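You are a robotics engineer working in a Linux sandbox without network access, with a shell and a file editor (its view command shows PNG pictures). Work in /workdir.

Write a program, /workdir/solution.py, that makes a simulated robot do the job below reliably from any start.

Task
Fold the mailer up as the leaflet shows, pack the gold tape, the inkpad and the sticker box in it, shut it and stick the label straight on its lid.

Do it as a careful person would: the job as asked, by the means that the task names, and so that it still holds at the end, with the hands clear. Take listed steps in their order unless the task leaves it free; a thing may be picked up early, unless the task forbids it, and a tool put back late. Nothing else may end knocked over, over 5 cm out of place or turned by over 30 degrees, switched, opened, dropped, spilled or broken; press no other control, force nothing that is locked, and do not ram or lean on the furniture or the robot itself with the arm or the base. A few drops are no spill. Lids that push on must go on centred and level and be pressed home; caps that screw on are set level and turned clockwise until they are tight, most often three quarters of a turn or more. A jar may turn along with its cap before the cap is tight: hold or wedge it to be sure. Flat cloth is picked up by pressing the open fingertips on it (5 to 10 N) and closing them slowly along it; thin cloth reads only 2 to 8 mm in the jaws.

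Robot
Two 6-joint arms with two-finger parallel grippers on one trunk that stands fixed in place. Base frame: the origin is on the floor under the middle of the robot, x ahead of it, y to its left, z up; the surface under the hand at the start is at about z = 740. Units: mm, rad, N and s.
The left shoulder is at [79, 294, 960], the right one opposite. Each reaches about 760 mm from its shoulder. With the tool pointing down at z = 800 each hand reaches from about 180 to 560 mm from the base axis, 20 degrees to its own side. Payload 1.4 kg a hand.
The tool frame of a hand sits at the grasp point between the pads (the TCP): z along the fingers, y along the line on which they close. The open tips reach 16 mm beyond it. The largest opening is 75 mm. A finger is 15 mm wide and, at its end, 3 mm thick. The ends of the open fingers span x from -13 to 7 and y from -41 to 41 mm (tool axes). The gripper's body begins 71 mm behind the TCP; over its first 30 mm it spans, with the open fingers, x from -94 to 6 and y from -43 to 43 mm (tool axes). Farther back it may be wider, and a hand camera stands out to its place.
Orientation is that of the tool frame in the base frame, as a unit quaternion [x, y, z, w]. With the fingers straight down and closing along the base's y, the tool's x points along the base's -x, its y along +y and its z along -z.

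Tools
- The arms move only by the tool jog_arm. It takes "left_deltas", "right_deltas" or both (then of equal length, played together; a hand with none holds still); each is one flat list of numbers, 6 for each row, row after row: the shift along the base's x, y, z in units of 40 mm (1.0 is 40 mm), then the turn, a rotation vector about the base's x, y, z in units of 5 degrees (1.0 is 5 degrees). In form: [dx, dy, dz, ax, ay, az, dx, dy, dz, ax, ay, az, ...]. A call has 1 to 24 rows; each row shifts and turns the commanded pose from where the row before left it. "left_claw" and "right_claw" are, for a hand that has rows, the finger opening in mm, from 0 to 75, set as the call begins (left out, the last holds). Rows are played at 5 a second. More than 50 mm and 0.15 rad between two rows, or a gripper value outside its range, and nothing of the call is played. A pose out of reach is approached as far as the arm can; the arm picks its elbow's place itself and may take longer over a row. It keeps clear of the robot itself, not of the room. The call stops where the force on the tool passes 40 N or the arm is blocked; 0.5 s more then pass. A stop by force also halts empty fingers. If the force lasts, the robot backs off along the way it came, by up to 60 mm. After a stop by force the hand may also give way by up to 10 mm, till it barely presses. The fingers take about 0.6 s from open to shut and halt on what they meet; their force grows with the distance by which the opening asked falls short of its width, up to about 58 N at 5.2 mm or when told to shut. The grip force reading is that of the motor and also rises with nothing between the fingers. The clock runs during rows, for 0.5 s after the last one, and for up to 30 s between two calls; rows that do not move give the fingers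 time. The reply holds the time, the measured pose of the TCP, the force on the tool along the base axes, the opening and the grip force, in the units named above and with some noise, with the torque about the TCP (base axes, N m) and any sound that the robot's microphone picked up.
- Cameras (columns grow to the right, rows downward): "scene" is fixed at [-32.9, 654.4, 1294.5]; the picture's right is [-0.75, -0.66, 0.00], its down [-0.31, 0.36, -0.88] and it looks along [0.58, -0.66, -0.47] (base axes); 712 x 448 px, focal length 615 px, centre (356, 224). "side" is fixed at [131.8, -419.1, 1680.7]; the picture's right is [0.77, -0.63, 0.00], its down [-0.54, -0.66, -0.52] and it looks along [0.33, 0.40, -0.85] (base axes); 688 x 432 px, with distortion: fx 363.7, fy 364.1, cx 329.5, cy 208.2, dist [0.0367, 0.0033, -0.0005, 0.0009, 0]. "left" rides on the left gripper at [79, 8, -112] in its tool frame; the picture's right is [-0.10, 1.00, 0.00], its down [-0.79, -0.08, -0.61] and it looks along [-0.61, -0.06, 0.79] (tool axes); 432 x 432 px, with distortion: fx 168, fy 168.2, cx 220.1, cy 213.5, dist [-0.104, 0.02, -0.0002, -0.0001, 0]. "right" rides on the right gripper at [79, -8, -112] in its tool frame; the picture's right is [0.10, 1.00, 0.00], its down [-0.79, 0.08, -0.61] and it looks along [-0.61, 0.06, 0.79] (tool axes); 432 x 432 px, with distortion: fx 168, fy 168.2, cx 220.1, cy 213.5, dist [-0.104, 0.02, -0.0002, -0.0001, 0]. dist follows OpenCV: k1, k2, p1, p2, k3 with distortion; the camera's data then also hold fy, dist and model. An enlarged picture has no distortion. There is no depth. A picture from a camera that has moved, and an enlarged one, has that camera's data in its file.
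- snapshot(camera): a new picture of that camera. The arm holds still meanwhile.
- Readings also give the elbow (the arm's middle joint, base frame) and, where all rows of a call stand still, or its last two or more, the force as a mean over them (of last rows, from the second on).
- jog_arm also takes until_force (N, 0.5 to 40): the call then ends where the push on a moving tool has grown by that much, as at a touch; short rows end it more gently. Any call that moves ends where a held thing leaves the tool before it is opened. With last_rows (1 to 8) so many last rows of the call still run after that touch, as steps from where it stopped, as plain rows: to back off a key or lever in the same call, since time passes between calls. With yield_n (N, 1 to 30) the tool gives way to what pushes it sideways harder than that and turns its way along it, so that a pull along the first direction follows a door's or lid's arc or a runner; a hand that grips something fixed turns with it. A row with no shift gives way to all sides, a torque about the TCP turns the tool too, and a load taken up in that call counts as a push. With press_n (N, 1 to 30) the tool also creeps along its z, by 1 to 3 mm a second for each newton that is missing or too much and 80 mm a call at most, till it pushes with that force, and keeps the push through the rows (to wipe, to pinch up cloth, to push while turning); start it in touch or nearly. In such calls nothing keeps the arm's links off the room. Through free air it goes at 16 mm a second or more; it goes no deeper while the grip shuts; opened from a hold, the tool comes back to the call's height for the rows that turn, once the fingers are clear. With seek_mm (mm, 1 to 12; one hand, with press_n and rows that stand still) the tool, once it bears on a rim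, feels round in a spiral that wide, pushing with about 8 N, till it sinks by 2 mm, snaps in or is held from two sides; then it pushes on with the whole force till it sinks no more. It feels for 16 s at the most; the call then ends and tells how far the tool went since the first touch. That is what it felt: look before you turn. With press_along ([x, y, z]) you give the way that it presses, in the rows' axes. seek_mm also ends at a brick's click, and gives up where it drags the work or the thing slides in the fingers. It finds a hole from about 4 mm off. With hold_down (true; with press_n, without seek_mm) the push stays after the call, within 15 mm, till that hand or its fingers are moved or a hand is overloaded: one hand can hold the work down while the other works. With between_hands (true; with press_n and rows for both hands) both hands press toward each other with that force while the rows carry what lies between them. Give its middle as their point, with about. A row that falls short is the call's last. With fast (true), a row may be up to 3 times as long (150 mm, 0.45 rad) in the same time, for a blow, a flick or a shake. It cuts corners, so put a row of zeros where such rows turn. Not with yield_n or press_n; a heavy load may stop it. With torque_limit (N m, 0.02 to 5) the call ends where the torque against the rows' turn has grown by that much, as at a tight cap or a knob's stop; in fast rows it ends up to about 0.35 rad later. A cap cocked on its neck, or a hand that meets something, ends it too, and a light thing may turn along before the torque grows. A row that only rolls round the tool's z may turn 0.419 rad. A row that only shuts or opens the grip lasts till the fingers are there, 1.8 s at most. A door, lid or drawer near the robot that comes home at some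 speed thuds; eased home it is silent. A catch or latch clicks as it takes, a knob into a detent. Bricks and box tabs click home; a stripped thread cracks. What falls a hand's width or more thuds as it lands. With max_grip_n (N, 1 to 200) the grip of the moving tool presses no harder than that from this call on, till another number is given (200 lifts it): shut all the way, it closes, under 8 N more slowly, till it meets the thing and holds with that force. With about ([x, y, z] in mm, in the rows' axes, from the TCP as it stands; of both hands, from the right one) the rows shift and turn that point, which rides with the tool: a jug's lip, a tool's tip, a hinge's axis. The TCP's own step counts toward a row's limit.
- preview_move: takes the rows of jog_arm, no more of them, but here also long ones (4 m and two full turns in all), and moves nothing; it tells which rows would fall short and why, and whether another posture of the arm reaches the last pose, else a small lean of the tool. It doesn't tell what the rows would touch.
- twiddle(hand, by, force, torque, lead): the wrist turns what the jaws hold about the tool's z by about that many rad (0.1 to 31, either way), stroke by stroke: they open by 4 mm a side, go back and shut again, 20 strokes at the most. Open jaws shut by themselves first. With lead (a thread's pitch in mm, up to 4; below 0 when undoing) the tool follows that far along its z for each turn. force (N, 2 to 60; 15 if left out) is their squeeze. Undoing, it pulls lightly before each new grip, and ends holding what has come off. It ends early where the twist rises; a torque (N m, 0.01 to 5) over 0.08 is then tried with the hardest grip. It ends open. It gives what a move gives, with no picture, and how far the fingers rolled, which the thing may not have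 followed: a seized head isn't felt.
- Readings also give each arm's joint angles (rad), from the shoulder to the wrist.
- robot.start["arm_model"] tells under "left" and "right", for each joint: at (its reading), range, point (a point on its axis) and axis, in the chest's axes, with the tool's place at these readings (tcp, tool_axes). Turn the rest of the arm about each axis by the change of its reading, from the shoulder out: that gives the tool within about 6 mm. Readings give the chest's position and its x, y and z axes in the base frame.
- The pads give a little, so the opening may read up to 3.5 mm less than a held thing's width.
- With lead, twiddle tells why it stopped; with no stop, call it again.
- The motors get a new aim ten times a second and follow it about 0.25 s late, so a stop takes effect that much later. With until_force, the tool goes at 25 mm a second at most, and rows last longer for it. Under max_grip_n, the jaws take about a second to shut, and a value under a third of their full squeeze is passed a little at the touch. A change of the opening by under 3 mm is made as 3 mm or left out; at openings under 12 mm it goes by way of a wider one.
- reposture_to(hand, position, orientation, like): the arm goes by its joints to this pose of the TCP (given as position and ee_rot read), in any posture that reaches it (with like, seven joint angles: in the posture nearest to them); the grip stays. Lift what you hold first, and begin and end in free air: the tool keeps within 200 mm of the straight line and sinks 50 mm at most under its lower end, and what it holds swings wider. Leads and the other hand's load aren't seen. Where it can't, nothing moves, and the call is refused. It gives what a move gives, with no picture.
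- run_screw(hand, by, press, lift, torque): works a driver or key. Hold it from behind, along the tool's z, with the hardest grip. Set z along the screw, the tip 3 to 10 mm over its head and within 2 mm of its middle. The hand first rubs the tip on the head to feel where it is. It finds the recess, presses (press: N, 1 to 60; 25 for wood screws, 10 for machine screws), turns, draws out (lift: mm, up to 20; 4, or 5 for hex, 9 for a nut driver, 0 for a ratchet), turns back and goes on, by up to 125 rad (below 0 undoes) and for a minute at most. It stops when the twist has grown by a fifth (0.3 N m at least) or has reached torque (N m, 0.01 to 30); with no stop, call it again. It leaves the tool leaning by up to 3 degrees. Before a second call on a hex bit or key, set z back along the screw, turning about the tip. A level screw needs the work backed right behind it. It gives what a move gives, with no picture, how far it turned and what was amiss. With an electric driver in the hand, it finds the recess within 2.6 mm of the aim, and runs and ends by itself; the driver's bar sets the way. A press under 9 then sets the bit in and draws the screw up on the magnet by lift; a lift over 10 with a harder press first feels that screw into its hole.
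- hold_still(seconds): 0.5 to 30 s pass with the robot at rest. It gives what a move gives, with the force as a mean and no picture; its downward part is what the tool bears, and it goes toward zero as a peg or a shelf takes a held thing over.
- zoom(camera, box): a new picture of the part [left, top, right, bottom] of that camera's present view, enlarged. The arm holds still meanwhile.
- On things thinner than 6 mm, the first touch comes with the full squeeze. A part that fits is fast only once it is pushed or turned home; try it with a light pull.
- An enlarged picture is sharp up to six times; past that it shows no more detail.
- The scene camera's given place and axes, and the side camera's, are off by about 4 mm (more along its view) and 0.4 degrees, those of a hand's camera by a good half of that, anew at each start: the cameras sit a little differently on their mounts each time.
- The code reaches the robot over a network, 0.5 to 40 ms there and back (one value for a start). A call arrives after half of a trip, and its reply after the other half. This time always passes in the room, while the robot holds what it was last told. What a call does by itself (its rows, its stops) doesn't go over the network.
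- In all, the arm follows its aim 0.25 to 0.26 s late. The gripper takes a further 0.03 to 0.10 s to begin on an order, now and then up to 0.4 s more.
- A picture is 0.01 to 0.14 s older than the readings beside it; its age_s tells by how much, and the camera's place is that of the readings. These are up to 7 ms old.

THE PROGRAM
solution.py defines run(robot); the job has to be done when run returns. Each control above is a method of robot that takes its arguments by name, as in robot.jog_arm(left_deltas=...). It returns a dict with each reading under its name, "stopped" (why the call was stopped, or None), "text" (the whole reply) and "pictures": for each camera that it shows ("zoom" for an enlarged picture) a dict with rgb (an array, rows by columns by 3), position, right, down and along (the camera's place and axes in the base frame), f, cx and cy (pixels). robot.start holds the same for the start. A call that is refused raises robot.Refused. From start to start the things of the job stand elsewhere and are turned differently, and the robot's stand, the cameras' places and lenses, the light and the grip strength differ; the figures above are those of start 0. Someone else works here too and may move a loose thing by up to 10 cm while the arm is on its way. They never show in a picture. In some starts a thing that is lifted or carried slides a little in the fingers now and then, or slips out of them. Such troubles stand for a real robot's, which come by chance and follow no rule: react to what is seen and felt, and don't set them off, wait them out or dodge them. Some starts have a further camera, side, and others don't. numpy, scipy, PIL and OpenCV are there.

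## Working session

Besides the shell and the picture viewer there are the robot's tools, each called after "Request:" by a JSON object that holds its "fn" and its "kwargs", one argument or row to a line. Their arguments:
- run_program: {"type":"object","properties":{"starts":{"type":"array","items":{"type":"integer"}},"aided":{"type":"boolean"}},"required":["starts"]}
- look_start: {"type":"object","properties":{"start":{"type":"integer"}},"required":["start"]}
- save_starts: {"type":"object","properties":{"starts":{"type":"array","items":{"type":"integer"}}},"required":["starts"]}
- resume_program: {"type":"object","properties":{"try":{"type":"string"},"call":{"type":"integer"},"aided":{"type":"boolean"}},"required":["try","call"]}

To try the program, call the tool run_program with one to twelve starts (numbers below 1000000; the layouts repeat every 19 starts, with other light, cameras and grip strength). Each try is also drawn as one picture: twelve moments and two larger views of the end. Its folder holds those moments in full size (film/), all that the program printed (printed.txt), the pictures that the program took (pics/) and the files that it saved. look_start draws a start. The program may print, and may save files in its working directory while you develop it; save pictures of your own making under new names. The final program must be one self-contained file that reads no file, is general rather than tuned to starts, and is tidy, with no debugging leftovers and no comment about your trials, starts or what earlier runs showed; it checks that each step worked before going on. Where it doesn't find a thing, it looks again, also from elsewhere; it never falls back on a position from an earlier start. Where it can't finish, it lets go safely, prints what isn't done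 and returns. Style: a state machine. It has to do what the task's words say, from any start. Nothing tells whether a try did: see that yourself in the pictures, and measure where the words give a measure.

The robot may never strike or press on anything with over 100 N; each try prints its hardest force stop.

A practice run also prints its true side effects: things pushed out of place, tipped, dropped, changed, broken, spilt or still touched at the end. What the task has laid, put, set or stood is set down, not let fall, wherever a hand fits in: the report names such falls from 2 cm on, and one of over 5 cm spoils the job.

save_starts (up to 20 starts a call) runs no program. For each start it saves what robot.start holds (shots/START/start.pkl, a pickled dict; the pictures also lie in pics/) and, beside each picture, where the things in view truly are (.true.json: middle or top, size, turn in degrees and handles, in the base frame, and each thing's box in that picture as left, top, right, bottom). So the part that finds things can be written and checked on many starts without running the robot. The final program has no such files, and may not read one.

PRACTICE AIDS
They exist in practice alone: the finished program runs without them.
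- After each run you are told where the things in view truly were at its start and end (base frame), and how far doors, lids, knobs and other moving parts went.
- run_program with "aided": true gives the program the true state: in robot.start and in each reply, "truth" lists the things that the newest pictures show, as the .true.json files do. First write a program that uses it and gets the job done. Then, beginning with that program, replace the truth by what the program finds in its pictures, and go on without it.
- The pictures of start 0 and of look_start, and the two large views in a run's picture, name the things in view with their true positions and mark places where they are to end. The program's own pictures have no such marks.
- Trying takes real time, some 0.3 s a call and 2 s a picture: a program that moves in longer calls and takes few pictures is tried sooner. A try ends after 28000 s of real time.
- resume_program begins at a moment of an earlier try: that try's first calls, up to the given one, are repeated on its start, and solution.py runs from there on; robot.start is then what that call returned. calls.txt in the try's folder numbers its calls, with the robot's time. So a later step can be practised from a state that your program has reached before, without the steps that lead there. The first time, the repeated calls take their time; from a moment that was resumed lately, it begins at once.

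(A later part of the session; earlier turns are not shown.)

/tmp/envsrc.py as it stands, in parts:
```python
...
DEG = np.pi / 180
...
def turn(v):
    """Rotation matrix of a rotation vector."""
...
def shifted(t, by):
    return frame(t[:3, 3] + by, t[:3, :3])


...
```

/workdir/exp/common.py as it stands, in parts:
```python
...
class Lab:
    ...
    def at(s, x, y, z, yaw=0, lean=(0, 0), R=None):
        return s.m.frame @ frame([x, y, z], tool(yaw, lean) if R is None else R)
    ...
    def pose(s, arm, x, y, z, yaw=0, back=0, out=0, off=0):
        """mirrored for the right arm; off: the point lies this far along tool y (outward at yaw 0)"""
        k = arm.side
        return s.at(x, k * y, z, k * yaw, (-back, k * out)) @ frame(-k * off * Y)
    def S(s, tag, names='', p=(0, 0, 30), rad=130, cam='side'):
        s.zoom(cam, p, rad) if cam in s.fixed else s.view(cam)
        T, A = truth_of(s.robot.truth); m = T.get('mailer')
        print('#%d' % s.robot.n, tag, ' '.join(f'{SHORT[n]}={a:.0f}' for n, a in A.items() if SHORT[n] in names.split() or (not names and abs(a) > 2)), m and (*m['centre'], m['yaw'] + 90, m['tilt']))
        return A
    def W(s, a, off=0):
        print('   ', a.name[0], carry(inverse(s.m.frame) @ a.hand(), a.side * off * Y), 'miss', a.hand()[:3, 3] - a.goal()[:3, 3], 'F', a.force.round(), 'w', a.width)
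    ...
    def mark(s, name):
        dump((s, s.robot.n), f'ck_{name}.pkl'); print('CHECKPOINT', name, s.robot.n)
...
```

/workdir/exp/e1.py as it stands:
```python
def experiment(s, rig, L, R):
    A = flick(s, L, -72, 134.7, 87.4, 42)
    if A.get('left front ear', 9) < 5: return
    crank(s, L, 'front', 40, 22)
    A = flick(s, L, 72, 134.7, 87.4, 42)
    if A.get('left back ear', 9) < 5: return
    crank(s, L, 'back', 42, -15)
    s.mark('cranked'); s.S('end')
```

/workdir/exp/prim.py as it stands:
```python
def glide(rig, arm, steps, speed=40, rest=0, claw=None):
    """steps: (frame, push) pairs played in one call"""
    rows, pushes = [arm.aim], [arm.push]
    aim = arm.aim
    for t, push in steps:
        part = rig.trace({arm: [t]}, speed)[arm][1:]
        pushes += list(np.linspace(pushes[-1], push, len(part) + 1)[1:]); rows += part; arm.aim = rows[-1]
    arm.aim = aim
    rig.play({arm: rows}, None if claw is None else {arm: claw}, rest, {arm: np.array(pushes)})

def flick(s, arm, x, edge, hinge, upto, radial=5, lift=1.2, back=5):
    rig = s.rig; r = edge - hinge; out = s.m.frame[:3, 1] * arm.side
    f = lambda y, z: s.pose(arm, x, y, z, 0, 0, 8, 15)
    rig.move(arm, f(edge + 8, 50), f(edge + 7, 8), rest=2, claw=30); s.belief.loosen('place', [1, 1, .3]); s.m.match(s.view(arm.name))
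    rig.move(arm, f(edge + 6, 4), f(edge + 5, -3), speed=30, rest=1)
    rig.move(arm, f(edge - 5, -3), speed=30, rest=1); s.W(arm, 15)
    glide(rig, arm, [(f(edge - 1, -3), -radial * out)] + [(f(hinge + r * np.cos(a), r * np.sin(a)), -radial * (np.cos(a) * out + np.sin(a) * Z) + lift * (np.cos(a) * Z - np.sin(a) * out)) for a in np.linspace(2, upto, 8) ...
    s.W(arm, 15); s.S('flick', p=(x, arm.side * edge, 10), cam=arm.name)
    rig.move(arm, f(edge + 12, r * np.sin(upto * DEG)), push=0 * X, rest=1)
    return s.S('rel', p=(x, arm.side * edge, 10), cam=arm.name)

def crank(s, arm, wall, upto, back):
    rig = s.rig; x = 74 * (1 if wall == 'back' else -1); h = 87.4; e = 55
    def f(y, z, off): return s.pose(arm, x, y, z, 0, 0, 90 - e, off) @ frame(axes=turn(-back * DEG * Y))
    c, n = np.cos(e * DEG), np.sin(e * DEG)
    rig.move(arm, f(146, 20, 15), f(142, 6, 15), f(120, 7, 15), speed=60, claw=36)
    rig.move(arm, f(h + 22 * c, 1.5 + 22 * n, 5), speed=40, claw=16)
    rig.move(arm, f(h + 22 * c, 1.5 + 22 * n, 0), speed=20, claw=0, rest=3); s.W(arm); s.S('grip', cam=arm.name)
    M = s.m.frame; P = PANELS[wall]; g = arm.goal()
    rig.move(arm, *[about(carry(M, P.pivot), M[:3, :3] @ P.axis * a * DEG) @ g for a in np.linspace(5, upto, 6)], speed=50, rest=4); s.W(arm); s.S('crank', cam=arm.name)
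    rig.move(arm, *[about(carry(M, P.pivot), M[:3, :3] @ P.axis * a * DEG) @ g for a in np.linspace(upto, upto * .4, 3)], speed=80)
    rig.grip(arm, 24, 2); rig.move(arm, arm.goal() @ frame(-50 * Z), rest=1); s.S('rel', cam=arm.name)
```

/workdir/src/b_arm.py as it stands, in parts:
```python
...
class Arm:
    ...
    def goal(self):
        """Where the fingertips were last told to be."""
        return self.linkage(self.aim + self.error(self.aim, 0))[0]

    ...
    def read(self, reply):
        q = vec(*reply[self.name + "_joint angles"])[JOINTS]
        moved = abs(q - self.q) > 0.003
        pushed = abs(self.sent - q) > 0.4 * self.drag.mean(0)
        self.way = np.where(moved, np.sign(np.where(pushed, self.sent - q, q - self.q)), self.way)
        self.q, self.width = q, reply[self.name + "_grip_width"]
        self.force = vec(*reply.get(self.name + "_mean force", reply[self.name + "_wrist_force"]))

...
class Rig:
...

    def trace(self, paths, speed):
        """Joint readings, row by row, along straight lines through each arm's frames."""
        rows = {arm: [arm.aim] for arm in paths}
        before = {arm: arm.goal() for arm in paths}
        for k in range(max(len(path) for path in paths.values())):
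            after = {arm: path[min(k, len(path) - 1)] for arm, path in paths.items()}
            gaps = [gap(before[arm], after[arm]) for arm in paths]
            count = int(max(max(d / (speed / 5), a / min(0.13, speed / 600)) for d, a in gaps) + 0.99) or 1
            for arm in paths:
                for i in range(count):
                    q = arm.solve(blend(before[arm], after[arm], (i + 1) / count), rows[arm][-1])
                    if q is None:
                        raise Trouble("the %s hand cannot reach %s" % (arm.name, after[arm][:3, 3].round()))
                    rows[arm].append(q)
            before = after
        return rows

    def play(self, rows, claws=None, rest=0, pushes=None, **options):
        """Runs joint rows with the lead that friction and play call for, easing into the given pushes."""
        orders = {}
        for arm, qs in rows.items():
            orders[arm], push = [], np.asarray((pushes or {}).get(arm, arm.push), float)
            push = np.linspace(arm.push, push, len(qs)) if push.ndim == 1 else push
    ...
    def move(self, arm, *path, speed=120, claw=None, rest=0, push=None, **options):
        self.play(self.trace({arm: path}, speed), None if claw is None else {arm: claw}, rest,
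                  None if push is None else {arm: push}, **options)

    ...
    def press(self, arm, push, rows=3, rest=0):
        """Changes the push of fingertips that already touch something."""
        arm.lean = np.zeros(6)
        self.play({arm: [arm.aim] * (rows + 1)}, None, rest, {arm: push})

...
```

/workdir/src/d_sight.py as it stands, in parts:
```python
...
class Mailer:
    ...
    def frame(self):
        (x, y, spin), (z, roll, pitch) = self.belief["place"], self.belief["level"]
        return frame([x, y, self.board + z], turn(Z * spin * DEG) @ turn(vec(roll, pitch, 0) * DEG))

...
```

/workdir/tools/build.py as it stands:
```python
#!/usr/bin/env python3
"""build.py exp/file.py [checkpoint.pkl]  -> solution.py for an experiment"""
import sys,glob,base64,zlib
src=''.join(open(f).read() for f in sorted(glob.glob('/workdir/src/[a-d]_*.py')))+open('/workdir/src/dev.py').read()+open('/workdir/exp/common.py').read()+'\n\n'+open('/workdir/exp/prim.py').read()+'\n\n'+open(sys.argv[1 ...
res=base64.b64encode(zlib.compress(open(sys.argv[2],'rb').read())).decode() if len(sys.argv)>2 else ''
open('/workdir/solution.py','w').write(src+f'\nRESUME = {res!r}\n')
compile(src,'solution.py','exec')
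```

Request:
{"fn": "resume_program", "kwargs": {
  "try": "runs/010_start3",
  "call": 18,
  "aided": true
}}

```text
start 3: the program ran to its end; ended at 32 s after 9 calls; force stops 1, the hardest at 43 N; side effects: swap box is still touched; picture: runs/022_start3/film.png
truly, at the start (base frame, mm): mailer middle [411.0, 23.0, 753.0], turned -89.0 degrees; gold tape middle [512.0, 368.0, 760.0], turned -58.0 degrees; mailer inside top [415.0, 23.0, 755.0], turned -89.0 degrees; inkpad middle [635.0, 299.0, 760.0], turned -61.0 degrees; sticker box middle [556.0, 181.0, 760.0], turned 89.0 degrees; label middle [520.0, -266.0, 827.0], turned -89.0 degrees; mailer right front ear middle [337.0, -88.0, 753.0], turned to -0.0 degrees (shut 90.0, open 0.0); mailer front wall middle [334.0, 21.0, 753.0], turned to 0.0 degrees (shut 90.0, open 0.0); mailer right outer wall middle [413.0, -94.0, 753.0], turned to 0.0 degrees (shut 90.0, open 0.0); mailer right wall top middle [413.0, -123.0, 753.0], turned to -0.0 degrees (shut 90.0, open 0.0); mailer right inner wall middle [414.0, -151.0, 753.0], turned to -0.0 degrees (shut 90.0, open 0.0); mailer left front ear middle [334.0, 131.0, 753.0], turned to -0.0 degrees (shut 90.0, open 0.0); mailer right back ear middle [488.0, -86.0, 753.0], turned to 0.0 degrees (shut 90.0, open 0.0); mailer back wall middle [488.0, 24.0, 753.0], turned to -0.0 degrees (shut 90.0, open 0.0); blue project board middle [484.0, 24.0, 746.0], turned -89.0 degrees; mailer left outer wall middle [409.0, 139.0, 753.0], turned to 0.0 degrees (shut 90.0, open 0.0)
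truly, at the end (base frame, mm): mailer middle [411.0, 23.0, 753.0], turned -89.0 degrees; gold tape middle [512.0, 368.0, 760.0], turned -58.0 degrees; mailer inside top [415.0, 23.0, 755.0], turned -89.0 degrees; inkpad middle [635.0, 299.0, 760.0], turned -61.0 degrees; sticker box middle [556.0, 181.0, 760.0], turned 89.0 degrees; label middle [520.0, -266.0, 827.0], turned -89.0 degrees; mailer left front ear middle [334.0, 130.0, 758.0], turned to 12.1 degrees (shut 90.0, open 0.0); mailer right outer wall middle [413.0, -94.0, 753.0], turned to 0.0 degrees (shut 90.0, open 0.0); mailer left outer wall middle [409.0, 139.0, 753.0], turned to 0.0 degrees (shut 90.0, open 0.0); mailer left wall top middle [409.0, 168.0, 753.0], turned to -0.0 degrees (shut 90.0, open 0.0); blue project board middle [484.0, 24.0, 746.0], turned -89.0 degrees; mailer back wall middle [488.0, 24.0, 753.0], turned to 0.0 degrees (shut 90.0, open 0.0); mailer front wall middle [335.0, 21.0, 753.0], turned to 0.0 degrees (shut 90.0, open 0.0); mailer left inner wall middle [408.0, 196.0, 753.0], turned to -0.0 degrees (shut 90.0, open 0.0); mailer right back ear middle [489.0, -86.0, 753.0], turned to 0.0 degrees (shut 90.0, open 0.0); mailer right wall top middle [414.0, -123.0, 753.0], turned to -0.0 degrees (shut 90.0, open 0.0)
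truly, parts that move: mailer right front ear turns from 90 (shut) to 0 (open) degrees: -0 at the start, -0 to -0 on the way, 0 at the end; mailer front wall turns from 90 (shut) to 0 (open) degrees: 0 at the start, 0 to 0 on the way, 0 at the end; mailer right outer wall turns from 90 (shut) to 0 (open) degrees: 0 at the start, 0 to 0 on the way, 0 at the end; mailer right wall top turns from 90 (shut) to 0 (open) degrees: -0 at the start, -0 to -0 on the way, -0 at the end; mailer right inner wall turns from 90 (shut) to 0 (open) degrees: -0 at the start, -0 to -0 on the way, -0 at the end; mailer left front ear turns from 90 (shut) to 0 (open) degrees: -0 at the start, -0 to 35 on the way, 12.1 at the end; mailer right back ear turns from 90 (shut) to 0 (open) degrees: 0 at the start, 0 to 0 on the way, 0 at the end; mailer back wall turns from 90 (shut) to 0 (open) degrees: -0 at the start, -0 to -0 on the way, 0 at the end
    l [-77.4 137.   -0.5] miss [-5.6  7.2  2.1] F [-3.  2.  4.] w 30.0
    l [-75.8 126.2  28.1] miss [-3.8  3.6 -3.7] F [-0.  6. -0.] w 30.4
#24 flick LFE=35 (411.0, 23.0, 753.0, 1.0, 0)
#26 rel LFE=12 (411.0, 23.0, 753.0, 1.0, 0)
   ! 27 stops so far: 1, the hardest at 43 N
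   ! 27 stopped in row 11 (left hand): the force on the tool passed its limit at 43 N (the readings are from after the stop); the commanded pose is now the measured one
<run_path>.Trouble: a move was stopped: stopped in row 11 (left hand): the force on the tool passed its limit at 43 N (the readings are from after the stop); the commanded pose is now the measured one [-39, 4, -8, -562, -565, -597]
```

```bash
cd /workdir && python3 - <<'EOF'
p='exp/prim.py';s=open(p).read()
s=s.replace("def f(y, z, off): return","def f(y, z, off, back=back): return")
s=s.replace("rig.move(arm, f(146, 20, 15), f(142, 6, 15), f(120, 7, 15), speed=60, claw=36)","rig.move(arm, f(146, 20, 18, 0), f(141, 7, 18, 0), claw=36, rest=1); s.W(arm, 18); rig.move(arm, f(126, 8, 18, 0), f(112, 16, 18, 0), speed=60)")
s=s.replace("22 * n, 5), speed=40","22 * n, 6), speed=80")
open(p,'w').write(s)
EOF
sed -i 's/87.4, 42)/87.4, 55)/' exp/e1.py
tools/build.py exp/e1.py && tools/dry.py 3 && tools/build.py exp/e1.py runs/010_start3/ck_held.pkl
```

```text
dry done 54 s
```

Request:
{"fn": "resume_program", "kwargs": {
  "try": "runs/010_start3",
  "call": 18,
  "aided": true
}}

```text
start 3: the program ran to its end; ended at 66 s after 39 calls; force stops 0; side effects: swap box is still touched; picture: runs/023_start3/film.png
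truly, at the start (base frame, mm): mailer middle [411.0, 23.0, 753.0], turned -89.0 degrees; gold tape middle [512.0, 368.0, 760.0], turned -58.0 degrees; mailer inside top [415.0, 23.0, 755.0], turned -89.0 degrees; inkpad middle [635.0, 299.0, 760.0], turned -61.0 degrees; sticker box middle [556.0, 181.0, 760.0], turned 89.0 degrees; label middle [520.0, -266.0, 827.0], turned -89.0 degrees; mailer right front ear middle [337.0, -88.0, 753.0], turned to -0.0 degrees (shut 90.0, open 0.0); mailer front wall middle [334.0, 21.0, 753.0], turned to 0.0 degrees (shut 90.0, open 0.0); mailer right outer wall middle [413.0, -94.0, 753.0], turned to 0.0 degrees (shut 90.0, open 0.0); mailer right wall top middle [413.0, -123.0, 753.0], turned to -0.0 degrees (shut 90.0, open 0.0); mailer right inner wall middle [414.0, -151.0, 753.0], turned to -0.0 degrees (shut 90.0, open 0.0); mailer left front ear middle [334.0, 131.0, 753.0], turned to -0.0 degrees (shut 90.0, open 0.0); mailer right back ear middle [488.0, -86.0, 753.0], turned to 0.0 degrees (shut 90.0, open 0.0); mailer back wall middle [488.0, 24.0, 753.0], turned to -0.0 degrees (shut 90.0, open 0.0); blue project board middle [484.0, 24.0, 746.0], turned -89.0 degrees; mailer left outer wall middle [409.0, 139.0, 753.0], turned to 0.0 degrees (shut 90.0, open 0.0)
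truly, at the end (base frame, mm): mailer middle [412.0, 22.0, 753.0], turned -89.0 degrees; gold tape middle [512.0, 368.0, 760.0], turned -58.0 degrees; mailer inside top [416.0, 22.0, 755.0], turned -89.0 degrees; inkpad middle [635.0, 299.0, 760.0], turned -61.0 degrees; sticker box middle [556.0, 181.0, 760.0], turned 89.0 degrees; label middle [520.0, -266.0, 827.0], turned -89.0 degrees; mailer right outer wall middle [413.0, -95.0, 754.0], turned to 0.0 degrees (shut 90.0, open 0.0); mailer left back ear middle [486.0, 132.0, 756.0], turned to 7.6 degrees (shut 90.0, open 0.0); blue project board middle [484.0, 24.0, 746.0], turned -89.0 degrees; mailer back wall middle [489.0, 22.0, 753.0], turned to -0.0 degrees (shut 90.0, open 0.0); mailer front wall middle [336.0, 21.0, 761.0], turned to 17.1 degrees (shut 90.0, open 0.0); mailer right back ear middle [488.0, -87.0, 753.0], turned to 0.0 degrees (shut 90.0, open 0.0); mailer right wall top middle [413.0, -124.0, 754.0], turned to -0.0 degrees (shut 90.0, open 0.0); mailer right front ear middle [338.0, -89.0, 761.0], turned to 0.0 degrees (shut 90.0, open 0.0); mailer left wall top middle [410.0, 167.0, 754.0], turned to -0.0 degrees (shut 90.0, open 0.0); mailer left outer wall middle [411.0, 138.0, 754.0], turned to 0.1 degrees (shut 90.0, open 0.0)
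truly, parts that move: mailer right front ear turns from 90 (shut) to 0 (open) degrees: -0 at the start, -0 to -0 on the way, 0 at the end; mailer front wall turns from 90 (shut) to 0 (open) degrees: 0 at the start, 0 to 40.8 on the way, 17.1 at the end; mailer right outer wall turns from 90 (shut) to 0 (open) degrees: 0 at the start, 0 to 0 on the way, 0 at the end; mailer right wall top turns from 90 (shut) to 0 (open) degrees: -0 at the start, -0 to -0 on the way, -0 at the end; mailer right inner wall turns from 90 (shut) to 0 (open) degrees: -0 at the start, -0 to -0 on the way, -0 at the end; mailer left front ear turns from 90 (shut) to 0 (open) degrees: -0 at the start, -0 to 54.5 on the way, 28.7 at the end; mailer right back ear turns from 90 (shut) to 0 (open) degrees: 0 at the start, 0 to 0 on the way, 0 at the end; mailer back wall turns from 90 (shut) to 0 (open) degrees: -0 at the start, -0 to -0 on the way, -0 at the end
    l [-75.7 138.7  -0.6] miss [-3.8  8.8  1.9] F [-2.  2.  3.] w 30.0
    l [-74.5 117.6  36.8] miss [-2.6  3.  -2.1] F [-1.  5.  0.] w 30.4
#24 flick LFE=49 (411.0, 23.0, 753.0, 1.0, 0)
#26 rel LFE=20 (411.0, 23.0, 753.0, 1.0, 0)
    l [-75.9 147.    2.1] miss [-1.6  5.6 -5.5] F [2. 1. 1.] w 36.0
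    l [-83.  100.3  15.9] miss [-9.   0.2 -3.6] F [-1. -1.  2.] w 2.0
#31 grip LFE=54 (411.0, 23.0, 753.0, 1.0, 0)
    l [-63.3 100.2  33.8] miss [-6.1  0.1  4. ] F [-5.  0.  3.] w 2.0
#33 crank front=41 LFE=54 (411.0, 23.0, 753.0, 1.0, 0)
#37 rel front=17 LFE=29 (411.0, 23.0, 753.0, 1.0, 0)
    l [ 71.9 133.7   0. ] miss [-0.1  4.   2.9] F [-3.  3.  2.] w 30.2
    l [ 72.2 126.4  24.1] miss [  0.   11.9 -15.2] F [-1.  7.  1.] w 30.6
#43 flick front=17 LBE=29 (411.0, 22.0, 753.0, 1.0, 0)
#45 rel front=17 LBE=9 (411.0, 22.0, 753.0, 1.0, 0)
    l [ 72.8 145.1   5.3] miss [-1.1  3.7 -2.2] F [ 0. -0.  2.] w 36.0
    l [ 73.1 101.9  19. ] miss [-0.9  1.8 -0.6] F [-1. -0.  1.] w 0.0
#50 grip front=17 LBE=7 (412.0, 22.0, 753.0, 1.0, 0)
    l [ 53.2 101.3  25.2] miss [-3.   1.2 -4.7] F [ 3.  0. -1.] w 0.0
#52 crank front=17 LBE=8 (412.0, 22.0, 753.0, 1.0, 0)
#56 rel front=17 LBE=8 (412.0, 22.0, 753.0, 1.0, 0)
CHECKPOINT cranked 56
#57 end front=17 LBE=8 (412.0, 22.0, 753.0, 1.0, 0)
```

```bash
cd /workdir && python3 - <<'EOF'
p='src/b_arm.py';s=open(p).read()
s=s.replace('''    def trace(self, paths, speed):''','''    def trace(self, paths, speed, ease=True):''')
s=s.replace('''            before = after
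        return rows
''','''            before = after
        step = max(max(d, 150 * a) for d, a in gaps) / count
        while ease and step > 3.5:
            step *= 0.4
            for qs in rows.values():
                qs.insert(-1, 0.4 * qs[-2] + 0.6 * qs[-1])
        return rows
''')
open(p,'w').write(s)
p='exp/prim.py';s=open(p).read()
s=s.replace("rig.trace({arm: [t]}, speed)","rig.trace({arm: [t]}, speed, False)")
s=s.replace("-radial * (np.cos(a) * out + np.sin(a) * Z) + lift * (","-radial * (1 - a / 3) * (np.cos(a) * out + np.sin(a) * Z) + lift * (1 + a / 2) * (")
open(p,'w').write(s)
EOF
cat >> exp/prim.py <<'EOF'

def on_panel(wall, a, r, gap=4.5):
    """(x, z) beside the outer face of the front/back wall at angle a, radius r"""
    k = 1 if wall == 'back' else -1
    return k * (51.5 + r * np.cos(a * DEG) + gap * np.sin(a * DEG)), 1.5 + r * np.sin(a * DEG) - gap * np.cos(a * DEG)

def hold(s, arm, x, y, width, force, yaw=-90, back=0, out=30):
    rig = s.rig
    if arm.push.any(): rig.press(arm, 0 * Z, rows=2); rig.move(arm, shifted(arm.goal(), 15 * Z))
    rig.move(arm, s.pose(arm, x, y, 22, yaw, back, out), s.pose(arm, x, y, 4, yaw, back, out), claw=width); rig.press(arm, -force * Z)

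def front_wall(s, arm):
    rig = s.rig; Mx = s.m.frame[:3, 0]
    def f(a, r=40): x, z = on_panel('front', a, r); return s.pose(arm, x, 45, z, -90, np.interp(a, [90, 140], [50, 25]), 0) @ frame(axes=turn(-np.interp(a, [20, 80], [5, 20]) * DEG * Y))
    rig.move(arm, shifted(f(11, 64), 50 * Z), claw=0); rig.move(arm, f(11, 64)); s.W(arm)
    ff = lambda a: 5 * (np.sin(a * DEG) * Mx + np.cos(a * DEG) * Z)
    glide(rig, arm, [(f(15, 42), 0 * Z)] + [(f(a), ff(a) * min(1, (a - 10) / 30)) for a in range(25, 146, 10)], speed=60, rest=2); s.W(arm)
    rig.press(arm, ff(145) * 1.8, rest=20); s.W(arm); s.S('pushed', cam=arm.name)
    glide(rig, arm, [(f(a), ff(a) * (a - 80) / 60) for a in (130, 110, 90, 80)] + [(f(65), 0 * Z)], speed=80); s.S('rel', cam=arm.name)
EOF
cat > exp/e1.py <<'EOF'
def experiment(s, rig, L, R):
    if not R.push.any(): rig.move(L, s.at(-120, 170, 100)); hold(s, R, 5, 40, 70, 16)
    A = flick(s, L, 72, 134.7, 87.4, 55)
    if A.get('left back ear', 19) < 10: return
    crank(s, L, 'back', 45, -15)
    A = flick(s, L, -72, 134.7, 87.4, 55)
    if A.get('left front ear', 19) < 10: return
    crank(s, L, 'front', 42, 22)
    s.mark('cranked')
    hold(s, R, 22, 45, 44, 20)
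    front_wall(s, L)
    s.mark('front')
EOF
tools/build.py exp/e1.py && tools/dry.py 3 && tools/dry.py 3 1 | tail -2 && tools/build.py exp/e1.py runs/010_start3/ck_held.pkl
```

```text
line [11] board clearance 20, hands 8
line [11] board clearance 25, hands 8
line [11] board clearance 25, hands 8
dry done 91 s
CHECKPOINT front 24
dry done 91 s
```

Request:
{"fn": "resume_program", "kwargs": {
  "try": "runs/010_start3",
  "call": 18,
  "aided": true
}}

```text
start 3: the program ran to its end; ended at 95 s after 49 calls; force stops 0; side effects: swap box is still touched; picture: runs/024_start3/film.png
truly, at the start (base frame, mm): mailer middle [411.0, 23.0, 753.0], turned -89.0 degrees; gold tape middle [512.0, 368.0, 760.0], turned -58.0 degrees; mailer inside top [415.0, 23.0, 755.0], turned -89.0 degrees; inkpad middle [635.0, 299.0, 760.0], turned -61.0 degrees; sticker box middle [556.0, 181.0, 760.0], turned 89.0 degrees; label middle [520.0, -266.0, 827.0], turned -89.0 degrees; mailer right front ear middle [337.0, -88.0, 753.0], turned to -0.0 degrees (shut 90.0, open 0.0); mailer front wall middle [334.0, 21.0, 753.0], turned to 0.0 degrees (shut 90.0, open 0.0); mailer right outer wall middle [413.0, -94.0, 753.0], turned to 0.0 degrees (shut 90.0, open 0.0); mailer right wall top middle [413.0, -123.0, 753.0], turned to -0.0 degrees (shut 90.0, open 0.0); mailer right inner wall middle [414.0, -151.0, 753.0], turned to -0.0 degrees (shut 90.0, open 0.0); mailer left front ear middle [334.0, 131.0, 753.0], turned to -0.0 degrees (shut 90.0, open 0.0); mailer right back ear middle [488.0, -86.0, 753.0], turned to 0.0 degrees (shut 90.0, open 0.0); mailer back wall middle [488.0, 24.0, 753.0], turned to -0.0 degrees (shut 90.0, open 0.0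); blue project board middle [484.0, 24.0, 746.0], turned -89.0 degrees; mailer left outer wall middle [409.0, 139.0, 753.0], turned to 0.0 degrees (shut 90.0, open 0.0)
truly, at the end (base frame, mm): mailer middle [411.0, 23.0, 753.0], turned -89.0 degrees; gold tape middle [512.0, 368.0, 760.0], turned -58.0 degrees; mailer inside top [415.0, 23.0, 755.0], turned -89.0 degrees; inkpad middle [635.0, 299.0, 760.0], turned -61.0 degrees; sticker box middle [556.0, 181.0, 760.0], turned 89.0 degrees; label middle [520.0, -266.0, 827.0], turned -89.0 degrees; mailer right outer wall middle [414.0, -94.0, 754.0], turned to 0.3 degrees (shut 90.0, open 0.0); mailer right back ear middle [488.0, -86.0, 761.0], turned to 0.0 degrees (shut 90.0, open 0.0); mailer back wall middle [487.0, 24.0, 761.0], turned to 17.3 degrees (shut 90.0, open 0.0); blue project board middle [484.0, 24.0, 746.0], turned -89.0 degrees; mailer front wall middle [336.0, 21.0, 761.0], turned to 17.8 degrees (shut 90.0, open 0.0); mailer left front ear middle [338.0, 128.0, 771.0], turned to 28.8 degrees (shut 90.0, open 0.0); mailer right wall top middle [414.0, -123.0, 754.0], turned to -0.0 degrees (shut 90.0, open 0.0); mailer right front ear middle [339.0, -88.0, 761.0], turned to 0.3 degrees (shut 90.0, open 0.0); mailer right inner wall middle [415.0, -151.0, 754.0], turned to -0.0 degrees (shut 90.0, open 0.0); mailer right lid wing middle [562.0, -72.0, 784.0], turned to -0.0 degrees (shut 90.0, open 0.0)
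truly, parts that move: mailer right front ear turns from 90 (shut) to 0 (open) degrees: -0 at the start, -0 to 0.3 on the way, 0.3 at the end; mailer front wall turns from 90 (shut) to 0 (open) degrees: 0 at the start, 0 to 42.6 on the way, 17.8 at the end; mailer right outer wall turns from 90 (shut) to 0 (open) degrees: 0 at the start, 0 to 0.3 on the way, 0.3 at the end; mailer right wall top turns from 90 (shut) to 0 (open) degrees: -0 at the start, -0 to -0 on the way, -0 at the end; mailer right inner wall turns from 90 (shut) to 0 (open) degrees: -0 at the start, -0 to -0 on the way, -0 at the end; mailer left front ear turns from 90 (shut) to 0 (open) degrees: -0 at the start, -0 to 54.4 on the way, 28.8 at the end; mailer right back ear turns from 90 (shut) to 0 (open) degrees: 0 at the start, 0 to 0 on the way, 0 at the end; mailer back wall turns from 90 (shut) to 0 (open) degrees: -0 at the start, -0 to 44.8 on the way, 17.3 at the end
    l [ 68.3 133.8   0.2] miss [-3.7  4.   3.1] F [-4.  3.  2.] w 30.0
    l [ 68.4 122.3  31.4] miss [-3.6  7.6 -7.7] F [-1.  6.  1.] w 30.4
#24 flick LBE=38 (411.0, 23.0, 753.0, 1.0, 0)
#26 rel LBE=15 (411.0, 23.0, 753.0, 1.0, 0)
    l [ 73.4 144.8   6.3] miss [-0.4  3.6 -1.1] F [1. 0. 1.] w 36.0
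    l [73.2 99.8 17.8] miss [-0.7 -0.3 -1.7] F [-1. -1.  1.] w 2.0
#31 grip LBE=55 (411.0, 23.0, 753.0, 1.0, 0)
    l [52.4 99.5 26.1] miss [-2.2 -0.5 -4. ] F [ 4. -1. -1.] w 2.0
#33 crank back=45 LBE=55 (411.0, 23.0, 753.0, 1.0, 0)
#37 rel back=17 LBE=29 (411.0, 23.0, 753.0, 1.0, 0)
    l [-75.4 138.5  -0.5] miss [-3.5  8.7  2. ] F [-2.  3.  3.] w 30.2
    l [-74.1 116.8  37.9] miss [-2.1  2.2 -0.9] F [0. 4. 2.] w 30.4
#43 flick back=17 LFE=51 (411.0, 23.0, 753.0, 1.0, 0)
#45 rel back=17 LFE=22 (411.0, 23.0, 753.0, 1.0, 0)
    l [-77.  147.3   2.1] miss [-2.7  5.9 -5.5] F [-1.  1.  0.] w 36.0
    l [-80.9  99.8  16.2] miss [-6.9 -0.4 -3.4] F [-0. -1.  2.] w 2.0
#50 grip back=17 LFE=54 (411.0, 23.0, 753.0, 1.0, 0)
    l [-62.6 100.1  33.4] miss [-6.4 -0.   3.4] F [-4. -0.  3.] w 2.0
#52 crank front=43 back=17 LFE=54 (411.0, 23.0, 753.0, 1.0, 0)
#56 rel front=18 back=17 LFE=29 (411.0, 23.0, 753.0, 1.0, 0)
CHECKPOINT cranked 56
   ! 62 left hand out of reach, approached as far as the arm can: row 1 (row 1: the arm would meet the robot's body; short by 5.0 mm and 0.017 rad)
    l [-118.    50.2   42.6] miss [-2.9  5.2 33.3] F [1. 1. 0.] w 0.0
    l [-22.1  54.5  56.5] miss [-1.   9.4 28.4] F [-2.  1.  0.] w 0.0
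    l [-21.7  55.4  56.8] miss [-0.5 10.3 28.7] F [-1.  1.  0.] w 0.0
#65 pushed front=18 back=17 LFE=29 (411.0, 23.0, 753.0, 1.0, 0)
#67 rel front=18 back=17 LFE=29 (411.0, 23.0, 753.0, 1.0, 0)
CHECKPOINT front 67
```

```bash
cd /workdir; ls; wc -l src/* exp/* tools/*
```

```text
exp
pics
runs
shots
solution.py
src
start0
tools
  140 src/a_base.py
  288 src/b_arm.py
   95 src/c_card.py
  244 src/d_sight.py
   61 src/dev.py
   15 exp/an1.py
   27 exp/an2.py
   27 exp/an3.py
   21 exp/an4.py
   49 exp/an5.py
    8 exp/an6.py
   26 exp/an7.py
   11 exp/an8.py
   28 exp/cal.py
   78 exp/common.py
   12 exp/e1.py
   17 exp/fing.py
   29 exp/kin.py
   51 exp/prim.py
   26 exp/rect.py
   60 exp/vis0.py
    7 tools/build.py
   42 tools/dry.py
   10 tools/env.py
   18 tools/geo.py
    3 tools/last.sh
   12 tools/lay.py
   17 tools/mont.py
    4 tools/pics.sh
 1426 total
```

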